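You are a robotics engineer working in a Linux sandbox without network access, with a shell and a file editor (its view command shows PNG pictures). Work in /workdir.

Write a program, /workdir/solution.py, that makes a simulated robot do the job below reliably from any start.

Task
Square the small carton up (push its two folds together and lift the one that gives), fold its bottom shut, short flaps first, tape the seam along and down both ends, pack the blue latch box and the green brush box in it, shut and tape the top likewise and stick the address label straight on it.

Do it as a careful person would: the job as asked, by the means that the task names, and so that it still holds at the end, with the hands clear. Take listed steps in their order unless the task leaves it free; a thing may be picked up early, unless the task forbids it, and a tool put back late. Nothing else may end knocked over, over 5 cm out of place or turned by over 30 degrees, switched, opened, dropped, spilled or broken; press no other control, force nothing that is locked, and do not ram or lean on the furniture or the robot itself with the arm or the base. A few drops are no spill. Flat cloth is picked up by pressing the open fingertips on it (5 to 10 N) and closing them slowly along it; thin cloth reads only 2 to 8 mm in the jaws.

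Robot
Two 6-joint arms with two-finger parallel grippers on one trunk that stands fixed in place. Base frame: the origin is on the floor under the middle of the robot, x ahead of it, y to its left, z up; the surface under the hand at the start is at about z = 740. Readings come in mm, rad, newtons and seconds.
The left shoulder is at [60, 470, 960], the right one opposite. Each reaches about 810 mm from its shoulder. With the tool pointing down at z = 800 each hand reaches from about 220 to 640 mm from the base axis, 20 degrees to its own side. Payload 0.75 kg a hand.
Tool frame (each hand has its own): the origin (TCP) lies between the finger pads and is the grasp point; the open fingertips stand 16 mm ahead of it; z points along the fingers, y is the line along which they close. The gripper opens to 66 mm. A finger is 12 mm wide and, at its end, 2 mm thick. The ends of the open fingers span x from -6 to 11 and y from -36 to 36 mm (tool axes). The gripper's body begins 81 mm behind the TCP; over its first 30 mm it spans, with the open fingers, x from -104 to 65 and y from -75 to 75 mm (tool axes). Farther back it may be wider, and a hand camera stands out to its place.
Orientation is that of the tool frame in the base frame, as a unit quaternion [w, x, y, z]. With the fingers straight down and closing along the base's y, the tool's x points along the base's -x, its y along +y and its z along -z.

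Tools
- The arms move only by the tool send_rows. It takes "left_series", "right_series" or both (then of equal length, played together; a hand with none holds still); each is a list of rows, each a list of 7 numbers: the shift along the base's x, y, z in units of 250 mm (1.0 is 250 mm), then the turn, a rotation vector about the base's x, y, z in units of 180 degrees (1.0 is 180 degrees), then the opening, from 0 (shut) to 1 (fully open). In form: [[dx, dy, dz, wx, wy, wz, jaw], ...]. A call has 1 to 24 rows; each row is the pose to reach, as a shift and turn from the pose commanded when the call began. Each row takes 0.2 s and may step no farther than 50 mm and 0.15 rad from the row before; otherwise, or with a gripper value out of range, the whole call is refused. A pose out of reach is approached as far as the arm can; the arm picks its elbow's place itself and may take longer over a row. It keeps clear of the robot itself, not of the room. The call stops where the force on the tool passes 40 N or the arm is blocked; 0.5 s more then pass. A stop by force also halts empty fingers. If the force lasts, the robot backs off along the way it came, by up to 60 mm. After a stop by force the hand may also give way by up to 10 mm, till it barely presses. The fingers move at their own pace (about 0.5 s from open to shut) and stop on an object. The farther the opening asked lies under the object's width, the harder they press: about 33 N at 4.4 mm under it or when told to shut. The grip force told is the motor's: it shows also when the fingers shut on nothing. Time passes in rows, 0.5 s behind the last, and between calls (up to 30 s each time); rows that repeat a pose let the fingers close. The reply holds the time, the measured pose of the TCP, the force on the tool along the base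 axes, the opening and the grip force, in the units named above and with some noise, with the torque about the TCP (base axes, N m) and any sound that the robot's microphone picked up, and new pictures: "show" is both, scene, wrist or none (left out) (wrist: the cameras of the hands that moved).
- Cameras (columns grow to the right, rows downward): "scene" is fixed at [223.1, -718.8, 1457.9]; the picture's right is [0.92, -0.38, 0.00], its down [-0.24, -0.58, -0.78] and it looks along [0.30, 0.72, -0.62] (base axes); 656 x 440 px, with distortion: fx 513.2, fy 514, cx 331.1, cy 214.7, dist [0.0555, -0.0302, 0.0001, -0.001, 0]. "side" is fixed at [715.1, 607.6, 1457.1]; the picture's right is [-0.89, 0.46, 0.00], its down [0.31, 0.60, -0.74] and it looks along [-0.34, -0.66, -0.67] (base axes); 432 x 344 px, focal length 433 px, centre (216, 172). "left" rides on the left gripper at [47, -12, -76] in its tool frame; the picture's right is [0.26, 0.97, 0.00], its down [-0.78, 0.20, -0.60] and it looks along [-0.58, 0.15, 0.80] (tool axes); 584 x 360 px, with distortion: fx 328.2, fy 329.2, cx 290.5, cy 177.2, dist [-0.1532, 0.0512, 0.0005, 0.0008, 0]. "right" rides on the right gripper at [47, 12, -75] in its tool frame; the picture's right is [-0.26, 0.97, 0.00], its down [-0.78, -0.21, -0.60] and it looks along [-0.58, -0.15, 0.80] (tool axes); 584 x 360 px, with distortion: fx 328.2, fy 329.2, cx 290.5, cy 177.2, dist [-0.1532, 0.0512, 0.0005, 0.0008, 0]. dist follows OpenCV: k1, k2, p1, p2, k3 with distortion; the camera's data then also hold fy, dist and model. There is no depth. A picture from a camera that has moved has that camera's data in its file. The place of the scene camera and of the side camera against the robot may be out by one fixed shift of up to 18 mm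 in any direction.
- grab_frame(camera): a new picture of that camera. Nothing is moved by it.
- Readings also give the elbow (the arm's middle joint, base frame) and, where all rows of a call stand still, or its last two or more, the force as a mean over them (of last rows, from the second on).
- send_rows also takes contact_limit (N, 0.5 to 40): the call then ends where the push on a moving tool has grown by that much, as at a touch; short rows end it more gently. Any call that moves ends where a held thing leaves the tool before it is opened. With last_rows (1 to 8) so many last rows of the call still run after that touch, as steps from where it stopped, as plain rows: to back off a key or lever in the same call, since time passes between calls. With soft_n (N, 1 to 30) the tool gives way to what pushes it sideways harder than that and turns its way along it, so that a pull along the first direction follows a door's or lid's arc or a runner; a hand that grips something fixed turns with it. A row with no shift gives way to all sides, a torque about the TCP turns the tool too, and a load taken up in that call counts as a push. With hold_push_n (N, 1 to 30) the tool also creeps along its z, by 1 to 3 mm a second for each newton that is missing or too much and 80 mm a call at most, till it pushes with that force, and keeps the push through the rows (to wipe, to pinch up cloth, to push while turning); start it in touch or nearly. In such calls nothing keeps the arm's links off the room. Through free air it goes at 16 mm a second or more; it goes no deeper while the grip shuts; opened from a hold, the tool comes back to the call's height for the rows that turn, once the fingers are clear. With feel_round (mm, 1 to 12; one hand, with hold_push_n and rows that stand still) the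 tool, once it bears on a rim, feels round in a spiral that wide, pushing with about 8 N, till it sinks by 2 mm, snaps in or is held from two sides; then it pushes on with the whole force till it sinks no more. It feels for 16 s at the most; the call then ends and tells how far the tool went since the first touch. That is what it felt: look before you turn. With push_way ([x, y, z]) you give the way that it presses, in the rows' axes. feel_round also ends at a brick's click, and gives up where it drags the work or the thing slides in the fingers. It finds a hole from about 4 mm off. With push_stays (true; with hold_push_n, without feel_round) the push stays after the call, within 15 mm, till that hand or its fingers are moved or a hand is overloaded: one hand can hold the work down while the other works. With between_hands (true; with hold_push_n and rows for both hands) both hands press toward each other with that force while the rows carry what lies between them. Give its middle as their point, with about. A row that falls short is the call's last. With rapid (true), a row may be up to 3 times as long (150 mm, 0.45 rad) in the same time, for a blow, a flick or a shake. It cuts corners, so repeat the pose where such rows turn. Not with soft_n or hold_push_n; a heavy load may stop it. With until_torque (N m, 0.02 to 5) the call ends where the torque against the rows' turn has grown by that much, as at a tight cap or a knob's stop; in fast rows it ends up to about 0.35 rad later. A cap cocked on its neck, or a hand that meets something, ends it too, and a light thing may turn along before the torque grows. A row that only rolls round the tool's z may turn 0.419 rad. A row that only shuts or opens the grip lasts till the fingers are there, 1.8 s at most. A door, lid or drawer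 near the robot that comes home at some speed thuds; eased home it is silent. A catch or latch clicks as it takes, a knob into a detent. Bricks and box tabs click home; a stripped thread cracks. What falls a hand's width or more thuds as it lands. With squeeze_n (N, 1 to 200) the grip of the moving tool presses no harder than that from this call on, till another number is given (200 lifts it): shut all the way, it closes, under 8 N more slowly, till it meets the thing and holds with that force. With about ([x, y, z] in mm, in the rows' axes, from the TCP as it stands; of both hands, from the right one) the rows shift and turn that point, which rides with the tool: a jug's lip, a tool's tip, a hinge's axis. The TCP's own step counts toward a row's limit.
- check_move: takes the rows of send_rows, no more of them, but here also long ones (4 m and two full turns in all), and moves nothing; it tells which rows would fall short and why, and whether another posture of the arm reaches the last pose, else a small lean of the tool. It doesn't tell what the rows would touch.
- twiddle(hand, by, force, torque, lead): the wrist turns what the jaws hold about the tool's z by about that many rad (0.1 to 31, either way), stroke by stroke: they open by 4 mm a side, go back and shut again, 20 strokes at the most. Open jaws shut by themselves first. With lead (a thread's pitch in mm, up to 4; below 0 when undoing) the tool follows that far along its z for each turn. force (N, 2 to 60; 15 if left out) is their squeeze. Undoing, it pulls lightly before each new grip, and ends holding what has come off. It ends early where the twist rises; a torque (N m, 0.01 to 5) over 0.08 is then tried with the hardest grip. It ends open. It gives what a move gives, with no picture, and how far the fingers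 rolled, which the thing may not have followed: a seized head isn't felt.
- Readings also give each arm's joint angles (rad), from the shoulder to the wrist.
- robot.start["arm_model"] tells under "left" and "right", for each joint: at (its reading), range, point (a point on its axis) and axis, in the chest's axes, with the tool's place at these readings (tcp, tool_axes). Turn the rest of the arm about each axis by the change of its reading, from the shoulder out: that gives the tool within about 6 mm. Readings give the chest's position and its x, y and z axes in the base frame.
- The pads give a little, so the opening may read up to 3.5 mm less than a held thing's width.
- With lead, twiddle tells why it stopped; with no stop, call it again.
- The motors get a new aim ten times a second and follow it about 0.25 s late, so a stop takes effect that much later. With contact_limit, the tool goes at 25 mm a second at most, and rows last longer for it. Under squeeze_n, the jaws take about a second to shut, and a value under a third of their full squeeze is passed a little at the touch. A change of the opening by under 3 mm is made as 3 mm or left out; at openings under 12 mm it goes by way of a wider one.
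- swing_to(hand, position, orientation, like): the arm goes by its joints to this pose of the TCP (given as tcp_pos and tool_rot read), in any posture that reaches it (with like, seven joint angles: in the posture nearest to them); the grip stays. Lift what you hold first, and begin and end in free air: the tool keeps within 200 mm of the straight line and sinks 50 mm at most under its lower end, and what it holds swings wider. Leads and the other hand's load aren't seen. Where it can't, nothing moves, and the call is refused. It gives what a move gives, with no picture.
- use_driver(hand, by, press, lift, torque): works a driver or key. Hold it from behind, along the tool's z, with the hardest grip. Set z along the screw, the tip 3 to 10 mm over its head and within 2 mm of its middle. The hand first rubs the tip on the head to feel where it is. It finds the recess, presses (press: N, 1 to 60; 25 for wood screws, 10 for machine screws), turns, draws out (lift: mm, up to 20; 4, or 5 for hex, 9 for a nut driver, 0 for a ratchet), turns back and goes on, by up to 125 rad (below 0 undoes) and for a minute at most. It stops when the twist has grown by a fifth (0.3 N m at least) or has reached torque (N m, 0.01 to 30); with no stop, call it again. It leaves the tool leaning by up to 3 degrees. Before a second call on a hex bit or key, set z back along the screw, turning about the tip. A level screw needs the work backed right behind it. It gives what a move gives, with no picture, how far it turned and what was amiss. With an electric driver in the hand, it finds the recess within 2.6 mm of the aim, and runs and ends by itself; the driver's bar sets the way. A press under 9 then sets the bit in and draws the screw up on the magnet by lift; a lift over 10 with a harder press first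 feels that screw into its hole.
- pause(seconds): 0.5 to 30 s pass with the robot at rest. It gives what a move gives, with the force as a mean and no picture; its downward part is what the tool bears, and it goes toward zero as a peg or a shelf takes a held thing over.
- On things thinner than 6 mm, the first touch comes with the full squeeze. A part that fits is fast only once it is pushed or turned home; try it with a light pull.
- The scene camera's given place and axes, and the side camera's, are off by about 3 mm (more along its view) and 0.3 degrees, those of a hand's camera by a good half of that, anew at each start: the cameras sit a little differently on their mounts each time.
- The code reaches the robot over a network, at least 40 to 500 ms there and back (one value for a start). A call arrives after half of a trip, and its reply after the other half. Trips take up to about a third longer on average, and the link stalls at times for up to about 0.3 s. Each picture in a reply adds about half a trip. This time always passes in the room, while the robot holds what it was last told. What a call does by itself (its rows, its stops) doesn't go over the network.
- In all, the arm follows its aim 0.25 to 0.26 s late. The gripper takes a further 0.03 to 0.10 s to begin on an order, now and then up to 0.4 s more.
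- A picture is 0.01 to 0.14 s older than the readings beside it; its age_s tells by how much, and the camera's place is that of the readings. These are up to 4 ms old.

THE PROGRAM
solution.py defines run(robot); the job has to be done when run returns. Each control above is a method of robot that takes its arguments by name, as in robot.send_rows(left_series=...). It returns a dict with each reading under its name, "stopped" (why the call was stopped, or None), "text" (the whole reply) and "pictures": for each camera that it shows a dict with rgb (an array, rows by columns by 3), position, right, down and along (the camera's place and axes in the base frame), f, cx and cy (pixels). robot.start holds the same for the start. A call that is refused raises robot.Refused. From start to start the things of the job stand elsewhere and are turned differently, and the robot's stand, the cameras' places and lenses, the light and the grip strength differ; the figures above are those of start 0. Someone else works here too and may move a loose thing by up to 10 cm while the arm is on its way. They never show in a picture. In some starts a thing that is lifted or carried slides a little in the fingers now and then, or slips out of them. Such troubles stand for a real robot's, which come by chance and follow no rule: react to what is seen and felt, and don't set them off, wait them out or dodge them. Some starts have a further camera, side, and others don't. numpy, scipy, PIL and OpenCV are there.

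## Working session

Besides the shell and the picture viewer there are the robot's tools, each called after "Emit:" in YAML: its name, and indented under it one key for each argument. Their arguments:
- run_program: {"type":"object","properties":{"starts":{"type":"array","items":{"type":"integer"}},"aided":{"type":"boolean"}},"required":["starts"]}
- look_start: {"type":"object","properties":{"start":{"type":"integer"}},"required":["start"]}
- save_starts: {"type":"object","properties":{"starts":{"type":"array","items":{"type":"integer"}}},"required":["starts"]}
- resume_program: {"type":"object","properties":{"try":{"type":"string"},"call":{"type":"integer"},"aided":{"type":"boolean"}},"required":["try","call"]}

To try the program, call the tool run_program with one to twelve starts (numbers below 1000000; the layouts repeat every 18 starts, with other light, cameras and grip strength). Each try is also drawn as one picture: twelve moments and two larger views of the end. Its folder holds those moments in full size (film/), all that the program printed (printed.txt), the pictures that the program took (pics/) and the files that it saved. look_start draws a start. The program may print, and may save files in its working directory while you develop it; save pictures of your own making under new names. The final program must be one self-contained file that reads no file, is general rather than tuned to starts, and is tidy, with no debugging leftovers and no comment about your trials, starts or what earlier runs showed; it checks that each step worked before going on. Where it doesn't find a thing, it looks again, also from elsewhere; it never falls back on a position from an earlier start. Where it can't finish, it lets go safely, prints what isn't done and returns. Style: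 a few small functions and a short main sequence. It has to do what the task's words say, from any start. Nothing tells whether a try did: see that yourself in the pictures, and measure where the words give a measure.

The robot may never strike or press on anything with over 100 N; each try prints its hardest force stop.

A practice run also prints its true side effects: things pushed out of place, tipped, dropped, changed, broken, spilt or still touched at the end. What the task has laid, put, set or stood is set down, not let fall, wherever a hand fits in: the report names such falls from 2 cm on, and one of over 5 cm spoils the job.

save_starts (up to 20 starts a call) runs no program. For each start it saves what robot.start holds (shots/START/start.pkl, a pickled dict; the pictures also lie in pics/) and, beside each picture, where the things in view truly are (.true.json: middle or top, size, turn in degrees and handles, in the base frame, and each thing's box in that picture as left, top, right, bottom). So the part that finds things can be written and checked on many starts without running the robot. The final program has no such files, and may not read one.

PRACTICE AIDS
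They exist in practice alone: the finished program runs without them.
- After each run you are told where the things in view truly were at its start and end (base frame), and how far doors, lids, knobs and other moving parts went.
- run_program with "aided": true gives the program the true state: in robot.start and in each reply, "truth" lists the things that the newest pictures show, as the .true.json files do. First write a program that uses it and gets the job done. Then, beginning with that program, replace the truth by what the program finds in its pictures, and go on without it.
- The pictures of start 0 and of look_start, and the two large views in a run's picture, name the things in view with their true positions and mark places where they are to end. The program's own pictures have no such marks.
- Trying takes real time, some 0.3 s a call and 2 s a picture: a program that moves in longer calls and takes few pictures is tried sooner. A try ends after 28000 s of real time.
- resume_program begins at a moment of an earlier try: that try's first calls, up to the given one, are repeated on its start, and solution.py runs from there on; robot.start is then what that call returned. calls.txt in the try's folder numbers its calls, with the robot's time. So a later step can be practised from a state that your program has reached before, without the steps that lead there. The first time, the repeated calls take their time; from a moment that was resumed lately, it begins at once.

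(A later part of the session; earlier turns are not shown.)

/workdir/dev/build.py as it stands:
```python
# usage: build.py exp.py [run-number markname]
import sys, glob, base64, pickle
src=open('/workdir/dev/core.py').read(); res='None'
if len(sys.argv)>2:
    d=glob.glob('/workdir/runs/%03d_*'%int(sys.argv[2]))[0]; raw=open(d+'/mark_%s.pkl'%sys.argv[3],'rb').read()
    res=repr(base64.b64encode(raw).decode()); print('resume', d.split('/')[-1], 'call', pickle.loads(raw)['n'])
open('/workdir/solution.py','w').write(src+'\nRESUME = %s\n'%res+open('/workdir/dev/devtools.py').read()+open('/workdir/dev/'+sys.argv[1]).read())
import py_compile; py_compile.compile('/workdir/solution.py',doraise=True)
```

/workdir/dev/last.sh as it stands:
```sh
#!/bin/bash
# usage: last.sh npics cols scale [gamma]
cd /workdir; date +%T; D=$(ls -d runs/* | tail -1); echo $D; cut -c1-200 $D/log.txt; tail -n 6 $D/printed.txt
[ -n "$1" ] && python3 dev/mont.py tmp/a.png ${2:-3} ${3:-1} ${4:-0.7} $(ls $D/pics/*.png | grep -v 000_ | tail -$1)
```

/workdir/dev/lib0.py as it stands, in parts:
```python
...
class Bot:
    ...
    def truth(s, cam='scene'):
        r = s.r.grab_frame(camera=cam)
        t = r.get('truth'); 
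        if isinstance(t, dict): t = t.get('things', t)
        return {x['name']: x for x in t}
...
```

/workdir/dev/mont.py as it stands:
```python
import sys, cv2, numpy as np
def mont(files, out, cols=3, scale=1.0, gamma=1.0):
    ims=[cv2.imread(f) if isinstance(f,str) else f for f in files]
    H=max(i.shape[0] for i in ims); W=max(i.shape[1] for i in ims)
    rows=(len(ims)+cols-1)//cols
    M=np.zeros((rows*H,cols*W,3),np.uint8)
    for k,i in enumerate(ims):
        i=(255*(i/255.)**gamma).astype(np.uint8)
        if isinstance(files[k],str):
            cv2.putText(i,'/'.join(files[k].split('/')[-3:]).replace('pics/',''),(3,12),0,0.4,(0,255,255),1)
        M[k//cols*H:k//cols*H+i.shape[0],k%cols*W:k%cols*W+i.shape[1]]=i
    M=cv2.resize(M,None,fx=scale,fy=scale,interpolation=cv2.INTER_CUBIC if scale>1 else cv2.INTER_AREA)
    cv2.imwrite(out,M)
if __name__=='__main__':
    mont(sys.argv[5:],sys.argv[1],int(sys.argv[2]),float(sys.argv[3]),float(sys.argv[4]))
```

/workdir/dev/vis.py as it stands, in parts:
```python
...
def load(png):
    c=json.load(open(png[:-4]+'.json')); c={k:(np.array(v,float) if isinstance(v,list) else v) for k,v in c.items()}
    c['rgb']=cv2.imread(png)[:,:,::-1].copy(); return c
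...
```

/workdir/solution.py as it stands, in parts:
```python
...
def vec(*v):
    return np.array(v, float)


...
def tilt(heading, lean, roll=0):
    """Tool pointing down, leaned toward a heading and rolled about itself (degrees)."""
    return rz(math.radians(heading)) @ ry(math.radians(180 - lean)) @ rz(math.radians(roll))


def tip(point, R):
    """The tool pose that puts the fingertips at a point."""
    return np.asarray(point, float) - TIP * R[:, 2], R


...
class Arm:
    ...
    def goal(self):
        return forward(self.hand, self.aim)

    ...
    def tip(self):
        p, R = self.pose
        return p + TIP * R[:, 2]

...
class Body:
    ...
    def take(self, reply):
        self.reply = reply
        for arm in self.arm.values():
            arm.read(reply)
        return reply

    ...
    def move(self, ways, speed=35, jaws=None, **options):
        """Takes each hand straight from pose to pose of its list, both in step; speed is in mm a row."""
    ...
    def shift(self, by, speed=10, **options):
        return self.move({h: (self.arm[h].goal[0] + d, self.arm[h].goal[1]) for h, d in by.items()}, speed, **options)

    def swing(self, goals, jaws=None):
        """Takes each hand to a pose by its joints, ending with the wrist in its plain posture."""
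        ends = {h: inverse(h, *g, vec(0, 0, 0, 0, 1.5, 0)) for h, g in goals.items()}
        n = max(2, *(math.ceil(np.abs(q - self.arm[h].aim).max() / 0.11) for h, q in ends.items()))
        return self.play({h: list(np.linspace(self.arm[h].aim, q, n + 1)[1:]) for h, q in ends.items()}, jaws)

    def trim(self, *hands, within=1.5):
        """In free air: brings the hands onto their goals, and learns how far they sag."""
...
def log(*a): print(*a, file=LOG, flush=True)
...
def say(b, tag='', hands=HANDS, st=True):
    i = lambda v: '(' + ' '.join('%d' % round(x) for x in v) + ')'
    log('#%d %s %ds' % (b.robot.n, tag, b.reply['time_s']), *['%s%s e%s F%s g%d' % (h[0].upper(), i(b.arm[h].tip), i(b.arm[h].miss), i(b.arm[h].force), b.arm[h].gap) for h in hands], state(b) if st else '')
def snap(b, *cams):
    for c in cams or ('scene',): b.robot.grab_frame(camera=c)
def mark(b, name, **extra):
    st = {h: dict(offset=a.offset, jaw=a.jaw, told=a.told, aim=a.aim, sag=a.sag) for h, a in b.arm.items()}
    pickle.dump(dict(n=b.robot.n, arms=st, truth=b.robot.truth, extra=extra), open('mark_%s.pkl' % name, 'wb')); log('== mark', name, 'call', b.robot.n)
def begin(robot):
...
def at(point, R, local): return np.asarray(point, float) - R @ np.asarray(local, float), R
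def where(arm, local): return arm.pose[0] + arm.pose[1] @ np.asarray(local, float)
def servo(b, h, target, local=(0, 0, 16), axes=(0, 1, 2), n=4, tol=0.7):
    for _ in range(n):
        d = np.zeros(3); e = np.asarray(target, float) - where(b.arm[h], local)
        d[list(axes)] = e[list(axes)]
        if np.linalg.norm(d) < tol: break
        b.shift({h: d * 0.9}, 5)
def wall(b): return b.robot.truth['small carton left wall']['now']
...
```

Emit:
run_program:
  starts: [13]
  aided: true

```text
start 13: the program ran to its end; ended at 125 s after 71 calls; force stops 0; side effects: none; picture: runs/015_start13/film.png
truly, at the start (base frame, mm): small carton middle [445.0, -55.0, 742.0], turned -90.0 degrees; blue latch box middle [562.0, 100.0, 760.0], turned -76.0 degrees; small carton inside top [400.0, -55.0, 818.0], turned -90.0 degrees; green brush box middle [321.0, 248.0, 756.0], turned -106.0 degrees; address label middle [550.0, 220.0, 815.0], turned -90.0 degrees; label feeder middle [576.0, 220.0, 777.0], turned -90.0 degrees; small carton back bottom flap middle [356.0, -205.0, 751.0], turned to 0.0 degrees (shut 90.0, open 0.0); small carton front bottom flap middle [356.0, -55.0, 742.0], turned to 0.0 degrees (shut 90.0, open 0.0); small carton left bottom flap middle [360.0, -20.0, 748.0], turned to 0.0 degrees (shut 90.0, open 0.0); small carton left wall middle [445.0, -20.0, 748.0], turned to 2.0 degrees (shut 90.0, open 0.0); small carton back wall middle [445.0, -205.0, 751.0], turned to 178.0 degrees (shut 90.0, open 0.0); small carton left top flap middle [530.0, -20.0, 748.0], turned to 0.0 degrees (shut 90.0, open 0.0); small carton back top flap middle [534.0, -205.0, 751.0], turned to 0.0 degrees (shut 90.0, open 0.0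); small carton front top flap middle [534.0, -55.0, 742.0], turned to 0.0 degrees (shut 90.0, open 0.0)
truly, at the end (base frame, mm): small carton middle [445.0, -69.0, 742.0], turned -90.0 degrees; blue latch box middle [562.0, 100.0, 760.0], turned -76.0 degrees; small carton inside top [401.0, -69.0, 818.0], turned -90.0 degrees; green brush box middle [321.0, 248.0, 756.0], turned -106.0 degrees; address label middle [550.0, 220.0, 815.0], turned -90.0 degrees; small carton back wall middle [446.0, -219.0, 751.0], turned to 178.0 degrees (shut 90.0, open 0.0); small carton left wall middle [445.0, -34.0, 748.0], turned to 2.0 degrees (shut 90.0, open 0.0); small carton back top flap middle [535.0, -218.0, 751.0], turned to 0.0 degrees (shut 90.0, open 0.0); small carton back bottom flap middle [357.0, -220.0, 751.0], turned to 0.0 degrees (shut 90.0, open 0.0); small carton left bottom flap middle [360.0, -34.0, 748.0], turned to 0.0 degrees (shut 90.0, open 0.0); small carton left top flap middle [530.0, -33.0, 748.0], turned to 0.0 degrees (shut 90.0, open 0.0); small carton front bottom flap middle [356.0, -70.0, 742.0], turned to 0.0 degrees (shut 90.0, open 0.0); small carton front top flap middle [534.0, -68.0, 742.0], turned to 0.0 degrees (shut 90.0, open 0.0); yellow tape gun middle [459.0, -476.0, 769.0], turned 10.0 degrees; label feeder middle [576.0, 220.0, 777.0], turned -90.0 degrees; carton leaflet middle [814.0, -130.0, 873.0], turned -90.0 degrees
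truly, parts that move: small carton back bottom flap turns from 90 (shut) to 0 (open) degrees: 0 at the start, 0 to 0 on the way, 0 at the end; small carton front bottom flap turns from 90 (shut) to 0 (open) degrees: 0 at the start, 0 to 0 on the way, 0 at the end; small carton left bottom flap turns from 90 (shut) to 0 (open) degrees: 0 at the start, 0 to 0 on the way, 0 at the end; small carton left wall turns from 90 (shut) to 0 (open) degrees: 2 at the start, 2 to 2 on the way, 2 at the end; small carton back wall turns from 90 (shut) to 0 (open) degrees: 178 at the start, 178 to 178 on the way, 178 at the end; small carton left top flap turns from 90 (shut) to 0 (open) degrees: 0 at the start, 0 to 0 on the way, 0 at the end; small carton back top flap turns from 90 (shut) to 0 (open) degrees: 0 at the start, 0 to 0 on the way, 0 at the end; small carton front top flap turns from 90 (shut) to 0 (open) degrees: 0 at the start, 0 to 0 on the way, 0 at the end
```

```bash
cd /workdir && dev/last.sh | sed 's/b\[.*\] C/C/'
```

```text
19:45:07
runs/015_start13
#4 trim 8s L(445 71 759) e(0 1 -1) F(-4 2 0) g0 R(447 -300 768) e(0 0 0) F(-3 -1 0) g66 w2 C(445 -55 742) y-90 t0
#5 down 11s L(447 69 742) e(1 -1 7) F(-6 5 9) g0 R(448 -300 745) e(1 0 6) F(-7 -2 10) g66 w2 C(445 -55 742) y-90 t0
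z0 735.8426127314946
735.9855609491871 [-3.6 -1.9  6.4]
#11 at 16.0 21s L(445 56 740) e(0 0 3) F(-1 3 1) g0 R(448 -287 761) e(-1 1 0) F(-3 0 0) g66 w2 C(445 -55 742) y-90 t0
#12 in 14.5 23s L(445 56 740) e(0 0 3) F(-1 2 2) g0 R(448 -278 759) e(-1 -1 -1) F(-3 -1 -1) g66 w2 C(445 -55 742) y-90 t0
#13 up 25s L(446 54 741) e(1 1 4) F(-4 2 1) g0 R(447 -274 771) e(-1 0 -6) F(0 1 -3) g66 w2 C(445 -57 742) y-90 t0
#14 push 27s L(444 51 741) e(0 0 4) F(-3 2 2) g0 R(447 -272 771) e(-2 -1 -5) F(-1 -1 -3) g66 w2 C(445 -59 742) y-90 t0
#15 push 28s L(443 49 740) e(0 0 3) F(-4 4 2) g0 R(446 -269 771) e(-3 -1 -5) F(-4 -2 -2) g66 w2 C(445 -61 742) y-90 t0
#16 push 30s L(442 47 740) e(0 0 3) F(-1 1 1) g0 R(447 -266 773) e(-1 -1 -3) F(-5 -2 -1) g66 w2 C(445 -63 742) y-90 t0
#17 push 32s L(441 45 740) e(0 0 3) F(-4 3 2) g0 R(448 -262 775) e(-1 0 -2) F(1 0 0) g66 w2 C(445 -65 742) y-90 t0
#18 push 33s L(440 44 741) e(-1 1 4) F(-3 3 1) g0 R(448 -259 776) e(0 0 -1) F(-5 -2 0) g66 w2 C(445 -67 742) y-90 t0
#19 push 35s L(439 42 740) e(0 1 3) F(-5 4 3) g0 R(448 -256 776) e(-1 0 -1) F(-6 -2 0) g66 w2 C(444 -69 742) y-90 t0
#24 at 14.9 43s L(443 52 739) e(-2 -4 2) F(3 -5 1) g0 R(448 -301 759) e(1 1 0) F(3 1 1) g66 w2 C(444 -69 742) y-90 t0
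#25 in 14.7 46s L(443 52 739) e(-2 -4 2) F(2 -4 0) g0 R(447 -290 759) e(0 0 0) F(-2 -1 0) g66 w2 C(444 -69 742) y-90 t0
#26 up 48s L(443 52 739) e(-2 -1 2) F(-2 2 0) g0 R(445 -288 769) e(-1 0 -6) F(0 0 -2) g66 w2 C(444 -69 742) y-90 t0
#27 push 49s L(444 51 740) e(0 0 3) F(0 1 0) g0 R(444 -285 770) e(-2 0 -6) F(-3 0 -2) g66 w2 C(444 -69 742) y-90 t0
#28 push 51s L(443 48 740) e(-1 -1 3) F(-1 0 1) g0 R(444 -283 770) e(-2 -1 -5) F(-3 0 -3) g66 w2 C(444 -69 742) y-90 t0
#29 push 52s L(441 47 740) e(-1 0 3) F(-4 2 2) g0 R(445 -279 771) e(-2 -1 -4) F(-5 -1 -1) g66 w2 C(444 -69 742) y-90 t0
#30 push 54s L(440 45 740) e(-1 0 3) F(-5 3 2) g0 R(444 -276 772) e(-2 -1 -4) F(-5 -2 -1) g66 w2 C(444 -69 742) y-90 t0
#31 push 55s L(439 43 740) e(-1 0 3) F(-4 2 2) g0 R(446 -273 774) e(0 -1 -2) F(0 -1 0) g66 w2 C(444 -69 742) y-90 t0
#32 push 57s L(439 42 740) e(-1 1 3) F(-3 3 2) g0 R(446 -270 775) e(0 0 0) F(-5 -1 0) g66 w2 C(444 -69 742) y-90 t0
#37 at 12.7 66s L(442 51 740) e(-3 -5 3) F(2 -4 1) g0 R(446 -303 757) e(1 2 0) F(4 2 0) g66 w2 C(444 -69 742) y-90 t0
#38 in 11.8 68s L(442 51 740) e(-3 -4 3) F(1 -4 1) g0 R(445 -293 756) e(-1 -1 -1) F(-5 -2 0) g66 w2 C(445 -67 743) y-90 t1
#39 up 70s L(444 51 740) e(-1 -2 3) F(2 -2 0) g0 R(443 -290 767) e(-2 0 -6) F(4 0 -2) g66 w2 C(446 -67 742) y-90 t0
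#40 push 72s L(444 51 740) e(0 0 3) F(-1 1 1) g0 R(442 -287 767) e(-3 -1 -6) F(-4 0 -2) g66 w2 C(446 -67 742) y-90 t0
#41 push 73s L(443 49 740) e(0 0 3) F(0 0 0) g0 R(443 -284 769) e(-2 -1 -5) F(-4 -2 -2) g66 w2 C(446 -67 742) y-90 t0
#42 push 75s L(442 48 740) e(0 1 3) F(-4 3 2) g0 R(443 -281 769) e(-2 -1 -4) F(-5 -1 -1) g66 w2 C(446 -67 742) y-90 t0
#43 push 76s L(441 45 740) e(-1 0 3) F(-2 2 2) g0 R(443 -278 770) e(-2 -1 -3) F(-5 -2 -1) g66 w2 C(446 -67 742) y-90 t0
#44 push 78s L(440 43 740) e(0 0 3) F(-4 4 3) g0 R(443 -276 771) e(-2 -2 -3) F(-6 -2 -1) g66 w2 C(446 -67 742) y-90 t0
#45 push 79s L(439 41 740) e(0 0 3) F(0 2 1) g0 R(444 -272 772) e(-2 -1 -1) F(-5 -1 -1) g66 w2 C(445 -69 742) y-90 t0
#49 at 12.1 86s L(441 51 739) e(-4 -5 2) F(3 -6 1) g0 R(447 -302 757) e(2 0 2) F(-2 0 0) g66 w2 C(445 -69 742) y-90 t0
#50 in 9.2 88s L(441 51 739) e(-4 -5 2) F(2 -5 1) g0 R(444 -291 754) e(-1 -1 -1) F(-3 -2 0) g66 w2 C(446 -62 742) y-90 t0
#51 up 91s L(443 51 740) e(-2 -2 3) F(0 0 1) g0 R(444 -288 765) e(-1 0 -6) F(2 2 -2) g66 w2 C(447 -61 742) y-91 t0
#52 push 92s L(444 51 740) e(0 0 3) F(-3 2 2) g0 R(444 -285 766) e(-2 -1 -5) F(-2 0 -2) g66 w2 C(447 -61 742) y-91 t0
#53 push 94s L(443 49 740) e(-1 0 3) F(-3 2 2) g0 R(444 -282 767) e(-1 0 -4) F(0 0 -1) g66 w2 C(446 -61 742) y-91 t0
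#54 push 95s L(442 47 740) e(0 0 3) F(-4 2 3) g0 R(444 -278 768) e(-1 0 -3) F(-2 0 -1) g66 w2 C(446 -63 742) y-90 t0
#55 push 97s L(441 45 740) e(0 0 3) F(-4 3 3) g0 R(444 -276 769) e(-1 -1 -2) F(-3 -1 0) g66 w2 C(446 -65 742) y-90 t0
#56 push 98s L(440 43 740) e(-1 0 3) F(-3 2 2) g0 R(444 -273 769) e(-1 -1 -1) F(-6 -2 0) g66 w2 C(445 -67 742) y-90 t0
#57 push 100s L(439 41 740) e(-1 1 3) F(-3 4 3) g0 R(445 -270 770) e(0 -1 -1) F(-4 -2 0) g66 w2 C(445 -69 742) y-90 t0
#62 at 16.6 108s L(443 52 739) e(-2 -4 2) F(1 -3 2) g0 R(448 -302 761) e(1 1 1) F(-2 -1 1) g66 w2 C(445 -69 742) y-90 t0
#63 in 15.4 110s L(443 52 739) e(-2 -3 2) F(1 -3 1) g0 R(446 -292 760) e(-1 -1 0) F(-4 -1 0) g66 w2 C(445 -69 742) y-90 t0
#64 up 113s L(443 52 739) e(-2 -1 2) F(-4 2 7) g0 R(445 -288 771) e(-2 -1 -6) F(-2 0 -1) g66 w2 C(445 -69 742) y-90 t0
#65 push 114s L(444 52 740) e(-1 1 3) F(-3 3 1) g0 R(445 -286 771) e(-2 -2 -5) F(-4 -2 -2) g66 w2 C(445 -69 742) y-90 t0
#66 push 116s L(443 49 740) e(-1 0 3) F(-4 2 2) g0 R(445 -283 772) e(-1 -1 -5) F(-3 -1 -1) g66 w2 C(445 -69 742) y-90 t0
#67 push 117s L(441 47 740) e(-1 0 3) F(-3 2 3) g0 R(445 -280 773) e(-2 -1 -4) F(-4 -1 -1) g66 w2 C(445 -69 742) y-90 t0
#68 push 119s L(440 45 740) e(-1 0 3) F(0 1 1) g0 R(446 -276 774) e(-1 -1 -3) F(-5 -2 0) g66 w2 C(445 -69 742) y-90 t0
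#69 push 120s L(440 43 741) e(0 0 4) F(0 2 2) g0 R(447 -273 775) e(0 0 -1) F(-5 -2 0) g66 w2 C(445 -69 742) y-90 t0
#70 push 122s L(439 41 740) e(0 0 3) F(-1 2 2) g0 R(447 -271 776) e(0 -1 -1) F(-6 -2 0) g66 w2 C(445 -69 742) y-90 t0
```

```bash
cd /workdir
cat > dev/e1.py <<'E'
def run(robot):
    b = begin(robot)
    RL, RR = tilt(-90, 40, -90), tilt(90, 15, 90); P = (2.5, -33, 16)
    b.swing({'left': tip([440, 75, 850], RL), 'right': at([445, -335, 850], RR, P)}, jaws={'left': 0, 'right': 1})
    b.move({'left': tip([445, 70, 760], RL), 'right': at([445, -332, 760], RR, P)})
    b.trim('left', 'right'); say(b, 'trim')
    b.shift({'left': -24 * Z, 'right': -28 * Z}, 5); say(b, 'down')
    z0 = where(b.right, P)[2]; log('z0', z0)
    b.shift({'left': -14 * Y + 2 * Z, 'right': 14 * Z + 8 * Y}, 5)
    c = vec(*b.robot.truth['small carton']['centre'])
    servo(b, 'right', [c[0], c[1] - 264, z0 + 8.7], P); say(b, 'at %.1f' % (where(b.right, P)[2] - z0))
    b.shift({'right': 12 * Y}, 3); say(b, 'in %.1f' % (where(b.right, P)[2] - z0))
    b.shift({'right': 17 * Y, 'left': -12 * Y - 6 * X}, 4); say(b, 'in %.1f' % (where(b.right, P)[2] - z0))
    b.shift({'right': 3 * Y + 30 * Z}, 4); say(b, 'lift')
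    if wall(b) < 5: return
    B = vec(*b.robot.truth['small carton']['centre']) + vec(0, -110, 1.5)
    arc = lambda a, r=150: at(B + vec(0, -r * math.cos(math.radians(a)), r * math.sin(math.radians(a)) - 4), RR, P)
    b.move({'right': [arc(20, 138), arc(30, 145)], 'left': [(b.left.goal[0] + k * (Y + .5 * X), RL) for k in (5, 10)]}, 8); say(b, '30')
    b.move({'right': [arc(a) for a in (40, 50, 60)]}, 10); say(b, '60'); snap(b, 'scene')
    mark(b, 'w60', B=B)
    b.move({'right': [arc(a) for a in (70, 80, 90)]}, 10); say(b, '90'); snap(b, 'scene', 'side', 'right')
    mark(b, 'w90', B=B)
    b.shift({'right': -60 * Y}, 8); say(b, 'back'); snap(b, 'scene')
    b.shift({'right': -40 * Y + 30 * Z}, 8); say(b, 'back'); snap(b, 'scene', 'side')
    b.take(b.robot.pause(seconds=5)); snap(b, 'scene'); say(b, 'wait')
E
python3 dev/build.py e1.py
```

```text
(no output)
```

Emit:
run_program:
  starts: [13]
  aided: true

```text
start 13: the program ran to its end; ended at 50 s after 26 calls; force stops 0; side effects: spares carton is still touched; picture: runs/016_start13/film.png
truly, at the start (base frame, mm): small carton middle [445.0, -55.0, 742.0], turned -90.0 degrees; blue latch box middle [562.0, 100.0, 760.0], turned -76.0 degrees; small carton inside top [400.0, -55.0, 818.0], turned -90.0 degrees; green brush box middle [321.0, 248.0, 756.0], turned -106.0 degrees; address label middle [550.0, 220.0, 815.0], turned -90.0 degrees; label feeder middle [576.0, 220.0, 777.0], turned -90.0 degrees; small carton back bottom flap middle [356.0, -205.0, 751.0], turned to 0.0 degrees (shut 90.0, open 0.0); small carton front bottom flap middle [356.0, -55.0, 742.0], turned to 0.0 degrees (shut 90.0, open 0.0); small carton left bottom flap middle [360.0,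 -20.0, 748.0], turned to 0.0 degrees (shut 90.0, open 0.0); small carton left wall middle [445.0, -20.0, 748.0], turned to 2.0 degrees (shut 90.0, open 0.0); small carton back wall middle [445.0, -205.0, 751.0], turned to 178.0 degrees (shut 90.0, open 0.0); small carton left top flap middle [530.0, -20.0, 748.0], turned to 0.0 degrees (shut 90.0, open 0.0); small carton back top flap middle [534.0, -205.0, 751.0], turned to 0.0 degrees (shut 90.0, open 0.0); small carton front top flap middle [534.0, -55.0, 742.0], turned to 0.0 degrees (shut 90.0, open 0.0)
truly, at the end (base frame, mm): small carton middle [448.0, -56.0, 742.0], turned -89.0 degrees; blue latch box middle [562.0, 100.0, 760.0], turned -76.0 degrees; small carton inside top [403.0, -57.0, 818.0], turned -89.0 degrees; green brush box middle [321.0, 248.0, 756.0], turned -106.0 degrees; address label middle [550.0, 220.0, 815.0], turned -90.0 degrees; small carton left wall middle [447.0, -5.0, 790.0], turned to 36.9 degrees (shut 90.0, open 0.0); small carton left top flap middle [531.0, -3.0, 790.0], turned to 0.0 degrees (shut 90.0, open 0.0); small carton left bottom flap middle [362.0, -7.0, 790.0], turned to 0.0 degrees (shut 90.0, open 0.0); small carton back wall middle [451.0, -176.0, 836.0], turned to 143.1 degrees (shut 90.0, open 0.0); small carton back top flap middle [539.0, -173.0, 836.0], turned to 0.0 degrees (shut 90.0, open 0.0); small carton front top flap middle [537.0, -54.0, 742.0], turned to 0.1 degrees (shut 90.0, open 0.0); small carton front bottom flap middle [359.0, -58.0, 742.0], turned to 0.1 degrees (shut 90.0, open 0.0); small carton back bottom flap middle [362.0, -178.0, 836.0], turned to 0.0 degrees (shut 90.0, open 0.0); small carton right wall middle [452.0, -227.0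, 787.0], turned to 36.9 degrees (shut 90.0, open 0.0); small carton right top flap middle [537.0, -225.0, 787.0], turned to -0.0 degrees (shut 90.0, open 0.0); small carton right bottom flap middle [367.0, -229.0, 787.0], turned to -0.0 degrees (shut 90.0, open 0.0)
truly, parts that move: small carton back bottom flap turns from 90 (shut) to 0 (open) degrees: 0 at the start, 0 to 0 on the way, 0 at the end; small carton front bottom flap turns from 90 (shut) to 0 (open) degrees: 0 at the start, 0 to 0.1 on the way, 0.1 at the end; small carton left bottom flap turns from 90 (shut) to 0 (open) degrees: 0 at the start, 0 to 0 on the way, 0 at the end; small carton left wall turns from 90 (shut) to 0 (open) degrees: 2 at the start, 2 to 89.8 on the way, 36.9 at the end; small carton back wall turns from 90 (shut) to 0 (open) degrees: 178 at the start, 90.2 to 178 on the way, 143.1 at the end; small carton left top flap turns from 90 (shut) to 0 (open) degrees: 0 at the start, 0 to 0 on the way, 0 at the end; small carton back top flap turns from 90 (shut) to 0 (open) degrees: 0 at the start, 0 to 0 on the way, 0 at the end; small carton front top flap turns from 90 (shut) to 0 (open) degrees: 0 at the start, 0 to 0.2 on the way, 0.1 at the end
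```

```bash
cd /workdir && dev/last.sh 8 4 0.75 0.7
```

```text
19:48:52
runs/016_start13
#5 trim 9s L(445 70 760) e(0 0 0) F(0 0 0) g0 R(446 -300 768) e(-1 0 0) F(-4 -1 0) g66 w2 b[0 ? 0 0] t[0 ? 0 0] C(445 -55 742) y-90 t0
#6 down 12s L(445 69 739) e(0 -1 3) F(-4 4 6) g0 R(448 -299 745) e(1 1 4) F(-6 -3 8) g66 w2 b[0 ? 0 0] t[0 ? 0 0] C(445 -55 742) y-90 t0
z0 736.1471952779854
#9 at 8.6 17s L(445 56 740) e(0 0 2) F(-1 1 2) g0 R(448 -287 753) e(-1 0 -4) F(0 0 -2) g66 w2 b[0 ? 0 0] t[0 ? 0 0] C(445 -55 742) y-90 t0
#10 in 10.5 19s L(447 58 740) e(2 2 2) F(-1 4 2) g0 R(449 -281 755) e(0 -6 -2) F(-4 -6 0) g66 w2 b[0 ? 0 0] t[0 ? -0 0] C(446 -52 742) y-90 t0
#11 in 9.2 21s L(451 58 740) e(12 14 2) F(-2 17 9) g0 R(453 -280 753) e(4 -22 -4) F(-6 -18 0) g66 w2 b[0 ? 0 0] t[0 ? 0 0] C(450 -52 742) y-90 t0
#12 lift 24s L(451 58 740) e(12 14 2) F(-2 16 8) g0 R(453 -277 777) e(4 -22 -10) F(-2 -16 0) g66 w11.3 b[0 ? 0 0] t[0 ? 0 0] C(450 -52 742) y-90 t0
#13 30 27s L(450 59 739) e(6 5 2) F(0 6 2) g0 R(455 -265 813) e(2 -9 -7) F(3 -7 1) g66 w25.6 b[0 ? 0 0] t[0 ? 0 0] C(450 -51 742) y-89 t0
#14 60 30s L(450 59 739) e(6 5 1) F(1 6 3) g0 R(457 -210 877) e(4 -5 -1) F(-4 -5 -1) g66 w58.2 b[0 ? 0 0] t[0 ? 0 0] C(450 -52 742) y-89 t0
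== mark w60 call 15
#16 90 34s L(450 59 739) e(6 5 1) F(1 6 2) g0 R(457 -134 899) e(4 -3 1) F(-4 -6 3) g66 w89.8 b[0 -0 0 0] t[0 -0 0.1 0] C(451 -53 743) y-88 t0
== mark w90 call 19
#20 back 39s L(450 58 740) e(5 4 2) F(1 3 1) g0 R(455 -190 890) e(2 1 -8) F(3 2 -1) g66 w66.9 b[0 -0 0.1 0] t[0 -0 0.2 0] C(449 -53 743) y-89 t1
#22 back 42s L(446 54 740) e(2 0 2) F(0 1 2) g0 R(455 -228 923) e(3 2 -5) F(-1 0 -1) g66 w36.9 b[0 -0 0.1 0] t[0 -0 0.2 0] C(448 -56 742) y-89 t0
#26 wait 49s L(446 54 740) e(2 0 2) F(-1 1 1) g0 R(455 -229 925) e(3 1 -3) F(0 0 -1) g66 w36.9 b[0 -0 0.1 0] t[0 -0 0.1 0] C(448 -56 742) y-89 t0
```

View /workdir/tmp/a.png

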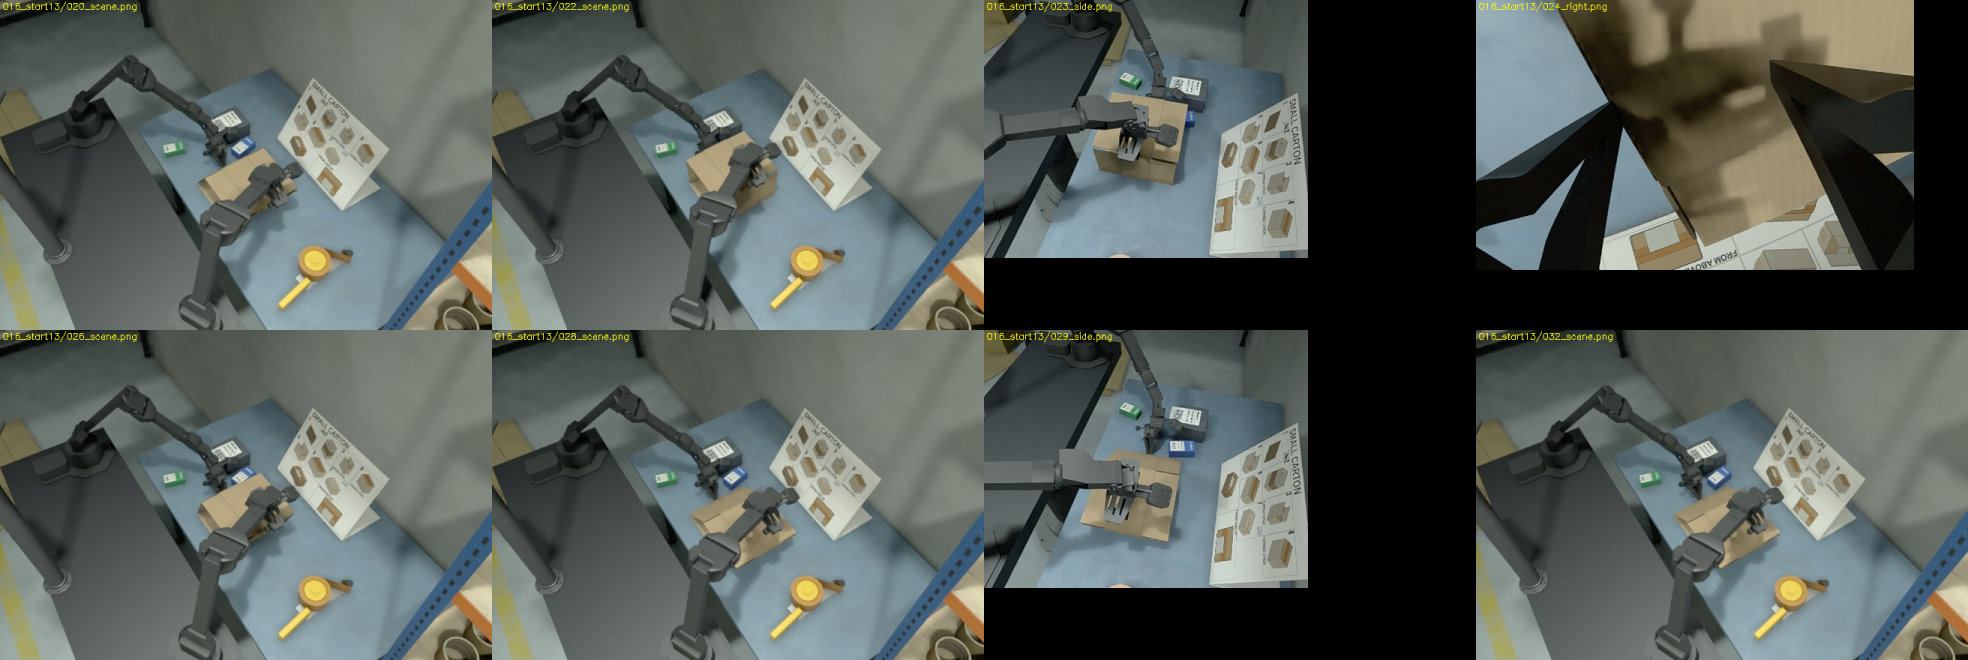

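```bash
cd /workdir
cat > dev/e2.py <<'E'
def run(robot):
    b = begin(robot); B = b.extra['B']; RL = b.left.goal[1]
    N = (2.5, 33, 16); R1 = tilt(90, -4, 90)
    say(b, 'start')
    top = where(b.right, N); top[2] = 892 - 4
    b.move({'right': at(top, R1, N)}, 8); say(b, 'press')
    b.move({'left': [(b.left.goal[0] + vec(-10, 30, 40), RL), tip([380, 250, 950], tilt(-60, 20))]}, 30); say(b, 'left away')
    mark(b, 'held90', B=B, top=top)
    arc = lambda a, dz=0: at(top + vec(0, -150 * math.cos(math.radians(a)), 150 * math.sin(math.radians(a)) - 150 + dz), R1, N)
    for a in (105, 120, 135):
        b.move({'right': [arc(a - 7), arc(a)]}, 8); say(b, str(a))
    snap(b, 'scene')
    b.move({'right': [arc(130, 8), arc(120, 12)]}, 6); say(b, 'b120')
    b.move({'right': [arc(110, 14), arc(105, 16)]}, 6); say(b, 'b105')
    b.move({'right': [arc(95, 18), arc(90, 20)]}, 6); say(b, 'b90')
    b.shift({'right': 40 * Z}); snap(b, 'scene', 'side'); say(b, 'up')
    mark(b, 'set')
E
python3 dev/build.py e2.py 16 w90
```

```text
resume 016_start13 call 19
```

Emit:
resume_program:
  try: "016_start13"
  call: 19
  aided: true

```text
start 13: the program ran to its end; ended at 63 s after 12 calls; force stops 0; side effects: none; picture: runs/017_start13/film.png
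truly, at the start (base frame, mm): small carton middle [445.0, -55.0, 742.0], turned -90.0 degrees; blue latch box middle [562.0, 100.0, 760.0], turned -76.0 degrees; small carton inside top [400.0, -55.0, 818.0], turned -90.0 degrees; green brush box middle [321.0, 248.0, 756.0], turned -106.0 degrees; address label middle [550.0, 220.0, 815.0], turned -90.0 degrees; label feeder middle [576.0, 220.0, 777.0], turned -90.0 degrees; small carton back bottom flap middle [356.0, -205.0, 751.0], turned to 0.0 degrees (shut 90.0, open 0.0); small carton front bottom flap middle [356.0, -55.0, 742.0], turned to 0.0 degrees (shut 90.0, open 0.0); small carton left bottom flap middle [360.0, -20.0, 748.0], turned to 0.0 degrees (shut 90.0, open 0.0); small carton left wall middle [445.0, -20.0, 748.0], turned to 2.0 degrees (shut 90.0, open 0.0); small carton back wall middle [445.0, -205.0, 751.0], turned to 178.0 degrees (shut 90.0, open 0.0); small carton left top flap middle [530.0, -20.0, 748.0], turned to 0.0 degrees (shut 90.0, open 0.0); small carton back top flap middle [534.0, -205.0, 751.0], turned to 0.0 degrees (shut 90.0, open 0.0); small carton front top flap middle [534.0, -55.0, 742.0], turned to 0.0 degrees (shut 90.0, open 0.0)
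truly, at the end (base frame, mm): small carton middle [450.0, -70.0, 742.0], turned -89.0 degrees; blue latch box middle [563.0, 113.0, 760.0], turned -89.0 degrees; green brush box middle [321.0, 248.0, 756.0], turned -106.0 degrees; address label middle [550.0, 220.0, 815.0], turned -90.0 degrees; small carton back wall middle [450.0, -79.0, 895.0], turned to 93.4 degrees (shut 90.0, open 0.0); small carton back top flap middle [539.0, -78.0, 895.0], turned to 0.0 degrees (shut 90.0, open 0.0); small carton back bottom flap middle [361.0, -80.0, 895.0], turned to 0.0 degrees (shut 90.0, open 0.0); small carton right wall middle [451.0, -187.0, 818.0], turned to 86.6 degrees (shut 90.0, open 0.0); small carton right top flap middle [536.0, -186.0, 818.0], turned to -0.0 degrees (shut 90.0, open 0.0); small carton right bottom flap middle [366.0, -187.0, 818.0], turned to -0.0 degrees (shut 90.0, open 0.0); small carton left wall middle [449.0, 37.0, 819.0], turned to 86.6 degrees (shut 90.0, open 0.0); small carton left top flap middle [534.0, 38.0, 819.0], turned to 0.8 degrees (shut 90.0, open 0.0); small carton left bottom flap middle [364.0, 36.0, 819.0], turned to 0.0 degrees (shut 90.0, open 0.0); small carton front top flap middle [539.0, -69.0, 742.0], turned to 0.2 degrees (shut 90.0, open 0.0); small carton front bottom flap middle [361.0, -71.0, 742.0], turned to 0.0 degrees (shut 90.0, open 0.0); label feeder middle [576.0, 220.0, 777.0], turned -90.0 degrees
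truly, parts that move: small carton back bottom flap turns from 90 (shut) to 0 (open) degrees: 0 at the start, 0 to 0 on the way, 0 at the end; small carton front bottom flap turns from 90 (shut) to 0 (open) degrees: 0 at the start, 0 to 0 on the way, 0 at the end; small carton left bottom flap turns from 90 (shut) to 0 (open) degrees: 0 at the start, 0 to 0 on the way, 0 at the end; small carton left wall turns from 90 (shut) to 0 (open) degrees: 2 at the start, 2 to 135 on the way, 86.6 at the end; small carton back wall turns from 90 (shut) to 0 (open) degrees: 178 at the start, 45 to 178 on the way, 93.4 at the end; small carton left top flap turns from 90 (shut) to 0 (open) degrees: 0 at the start, 0 to 0.8 on the way, 0.8 at the end; small carton back top flap turns from 90 (shut) to 0 (open) degrees: 0 at the start, 0 to 0 on the way, 0 at the end; small carton front top flap turns from 90 (shut) to 0 (open) degrees: 0 at the start, 0 to 0.2 on the way, 0.2 at the end
```

```bash
cd /workdir && dev/last.sh 3 3 0.9 0.7
```

```text
19:53:29
runs/017_start13
#19 start 35s L(450 59 739) e(6 5 1) F(0 5 2) g0 R(457 -133 899) e(4 -3 1) F(-4 -6 2) g66 w89.8 b[0 -0 0 0] t[0 -0 0.1 0] C(451 -53 743) y-88 t0
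#20 press 38s L(450 59 739) e(6 5 1) F(2 3 3) g0 R(460 -133 896) e(2 1 6) F(-8 -8 3) g65 w89.3 b[0 -0 0 0] t[0 -0 0.2 0] C(453 -53 742) y-88 t0
#21 left away 42s L(386 250 955) e(6 0 5) F(4 -3 2) g0 R(460 -133 896) e(2 1 6) F(-8 -6 2) g65 w89.3 b[0 -0 0 0] t[0 -0 0.2 0] C(453 -53 742) y-88 t0
== mark held90 call 21
#22 105 44s L(386 250 955) e(6 0 5) F(5 -2 1) g0 R(458 -92 891) e(0 4 6) F(-11 -9 2) g66 w105 b[0 -0 0 0] t[0.1 -0 0.2 0] C(453 -53 742) y-88 t0
#23 120 47s L(385 250 955) e(6 0 5) F(2 -1 -1) g0 R(456 -55 874) e(-2 3 4) F(-11 -11 1) g66 w121 b[0 -0 0 0] t[0.6 -0 0.2 0] C(453 -55 742) y-88 t0
#24 135 49s L(385 250 955) e(6 0 5) F(1 0 0) g0 R(456 -36 852) e(4 -2 8) F(-7 -9 5) g65 w135 b[0 -0 0 0] t[0.8 -0 0.2 0] C(453 -65 742) y-89 t0
#26 b120 53s L(385 250 955) e(6 0 5) F(2 0 0) g0 R(456 -58 867) e(-1 1 -15) F(6 7 0) g66 w127 b[0 -0 0 0] t[0.8 -0 0.2 0] C(450 -70 742) y-89 t0
#27 b105 56s L(385 250 955) e(6 0 5) F(1 0 0) g0 R(458 -95 888) e(0 1 -13) F(6 7 2) g66 w110 b[0 -0 0 0] t[0.8 -0 0.2 0] C(450 -70 742) y-89 t0
#28 b90 59s L(385 250 955) e(6 0 5) F(1 0 0) g0 R(458 -134 897) e(1 1 -13) F(1 2 -2) g66 w86.6 b[0 -0 0 0] t[0.8 -0 0.2 0] C(450 -70 742) y-89 t0
#31 up 61s L(385 250 955) e(6 0 5) F(1 -1 0) g0 R(459 -132 938) e(2 2 -12) F(10 9 3) g66 w86.6 b[0 -0 0 0] t[0.8 -0 0.2 0] C(450 -70 742) y-89 t0
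== mark set call 31
```

```bash
cd /workdir
python3 - <<'E'
import cv2,numpy as np
D='runs/004_start13/pics/'
crops=[('004_right',(215,150,395,330)),('006_right',(300,40,480,220)),('008_right',(310,0,490,180)),('011_right',(90,10,270,190))]
ims=[]
for n,(a,b,c,d) in crops:
    i=cv2.imread(D+n+'.png')[b:d,a:c]; i=(255*(i/255.)**0.55).astype(np.uint8); ims.append(cv2.resize(i,None,fx=2.7,fy=2.7,interpolation=cv2.INTER_CUBIC))
cv2.imwrite('tmp/a.png',np.hstack(ims))
E
```

```text
(no output)
```

View /workdir/tmp/a.png

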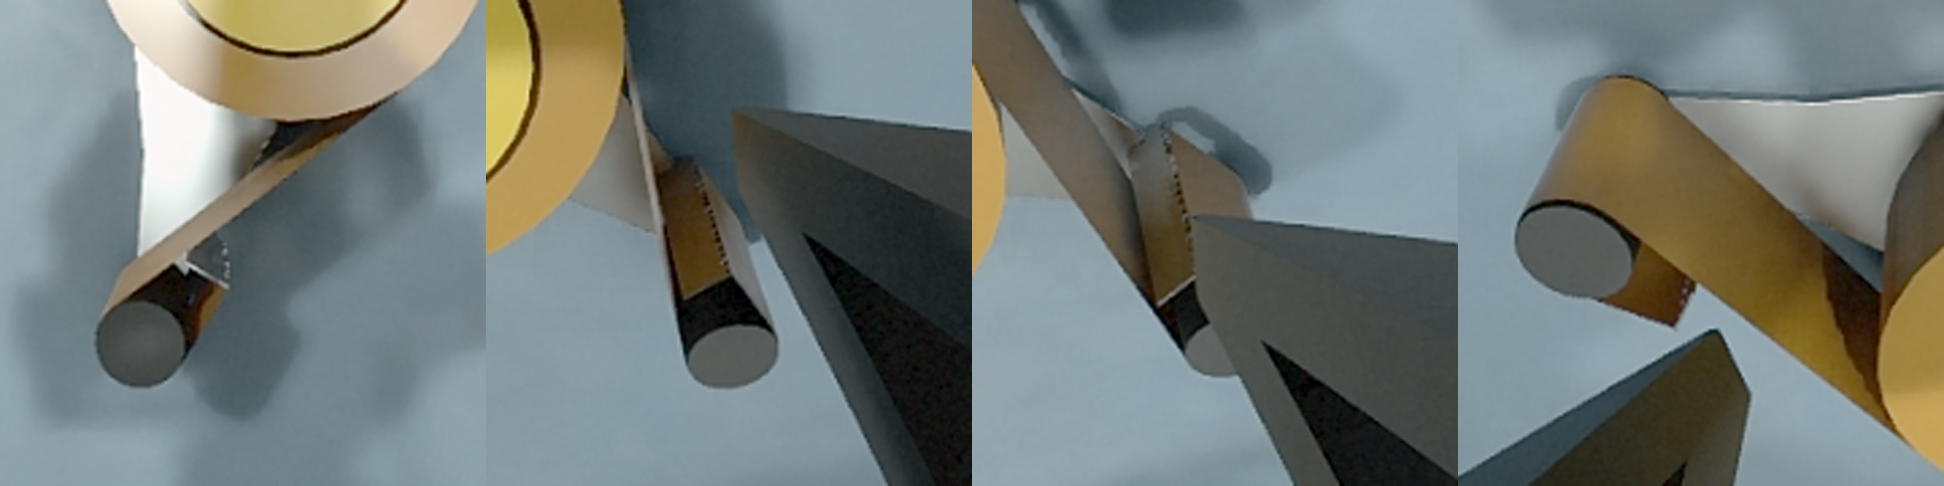

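```bash
cd /workdir && cat > dev/layouts.py <<'E'
import json,glob,numpy as np,cv2,pickle
def layout(s):
    T={}
    for f in glob.glob('/workdir/shots/%d/pics/*.true.json'%s):
        for t in json.load(open(f))['things']: T[t['name']]=t
    return T
if __name__=='__main__':
    ims=[]
    for s in range(18):
        T=layout(s); im=np.full((330,460,3),255,np.uint8); k=0.36
        px=lambda x,y:(int(200-y*k),int(325-x*k))
        def rect(c,sz,yaw,col,off=(0,0)):
            a=np.radians(yaw); R=np.array([[np.cos(a),-np.sin(a)],[np.sin(a),np.cos(a)]])
            P=[np.array(c[:2])+R@(np.array([i*sz[0]/2,j*sz[1]/2])+off) for i,j in((1,1),(1,-1),(-1,-1),(-1,1))]
            cv2.polylines(im,[np.array([px(*p) for p in P])],True,col,2)
        for y in(470,-470): cv2.circle(im,px(60,y),5,(0,0,0),-1); cv2.circle(im,px(60,y),int(600*k),(200,200,200),1)
        cv2.line(im,px(170,600),px(170,-800),(120,120,120),1); cv2.line(im,px(0,0),px(900,0),(220,220,220),1)
        o='%2d'%s
        for n,col in(('small carton',(40,120,190)),('blue latch box',(255,0,0)),('green brush box',(0,160,0)),('label feeder',(0,0,0)),('yellow tape gun',(0,200,230)),('carton leaflet',(150,0,150))):
            if n not in T: o+=' | %s -'%n[:5]; continue
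            t=T[n]; o+=' | %s %d %d %d'%(n[:5],*t['centre'][:2],t['yaw'])
            if n=='small carton': rect(t['centre'],(370,254),t['yaw'],col,(75,0))
            else: rect(t['centre'],t['size'],t['yaw'],col)
        cv2.putText(im,str(s),(5,20),0,0.7,(0,0,0),2); ims.append(im); print(o)
    cv2.imwrite('/workdir/tmp/a.png',cv2.resize(np.vstack([np.hstack(ims[i:i+6]) for i in(0,6,12)]),None,fx=.72,fy=.72,interpolation=cv2.INTER_AREA))
E
python3 dev/layouts.py
```

```text
 0 | small 287 16 -87 | blue  537 102 -81 | green 317 254 -62 | label - | yello - | carto -
 1 | small 438 -84 -119 | blue  360 152 55 | green 539 93 82 | label 509 237 -72 | yello - | carto -
 2 | small 437 -281 -90 | blue  279 -82 -36 | green 351 115 119 | label 559 -30 -59 | yello - | carto -
 3 | small 392 -154 -72 | blue  308 186 28 | green 290 360 -15 | label 495 246 -83 | yello - | carto 703 -119 -95
 4 | small 553 -235 -115 | blue  407 -3 99 | green 372 112 62 | label 588 135 -95 | yello - | carto -
 5 | small 435 -81 -98 | blue  351 107 63 | green 364 261 37 | label - | yello - | carto -
 6 | small 375 -117 -64 | blue  442 82 -79 | green 310 111 170 | label 607 150 -83 | yello - | carto -
 7 | small 344 -228 -85 | blue  321 -30 138 | green 317 107 147 | label 472 67 -103 | yello 404 -572 28 | carto -
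 8 | small 467 -36 -80 | blue  465 303 170 | green 332 185 129 | label 662 165 -85 | yello - | carto -
 9 | small - | blue  340 -35 -87 | green 430 59 145 | label 603 126 -65 | yello - | carto -
10 | small 513 -249 -102 | blue  389 -13 -90 | green 334 149 -67 | label 558 37 -120 | yello 584 -654 -11 | carto 767 -304 -105
11 | small 425 -144 -80 | blue  419 52 96 | green 424 195 -162 | label 629 215 -104 | yello - | carto -
12 | small 417 -164 -89 | blue  308 44 72 | green 350 192 -92 | label - | yello - | carto -
13 | small 445 -55 -90 | blue  562 100 -76 | green 321 248 -106 | label 576 220 -90 | yello - | carto -
14 | small 407 -192 -63 | blue  315 27 -166 | green 440 23 -16 | label - | yello 520 -548 21 | carto -
15 | small 445 -55 -90 | blue  333 174 91 | green 441 223 -109 | label 576 220 -90 | yello - | carto -
16 | small 359 -152 -93 | blue  374 44 -78 | green 449 236 169 | label 572 130 -80 | yello 506 -504 11 | carto -
17 | small 400 -125 -77 | blue  422 107 121 | green 515 225 -126 | label 654 64 -127 | yello - | carto -
```

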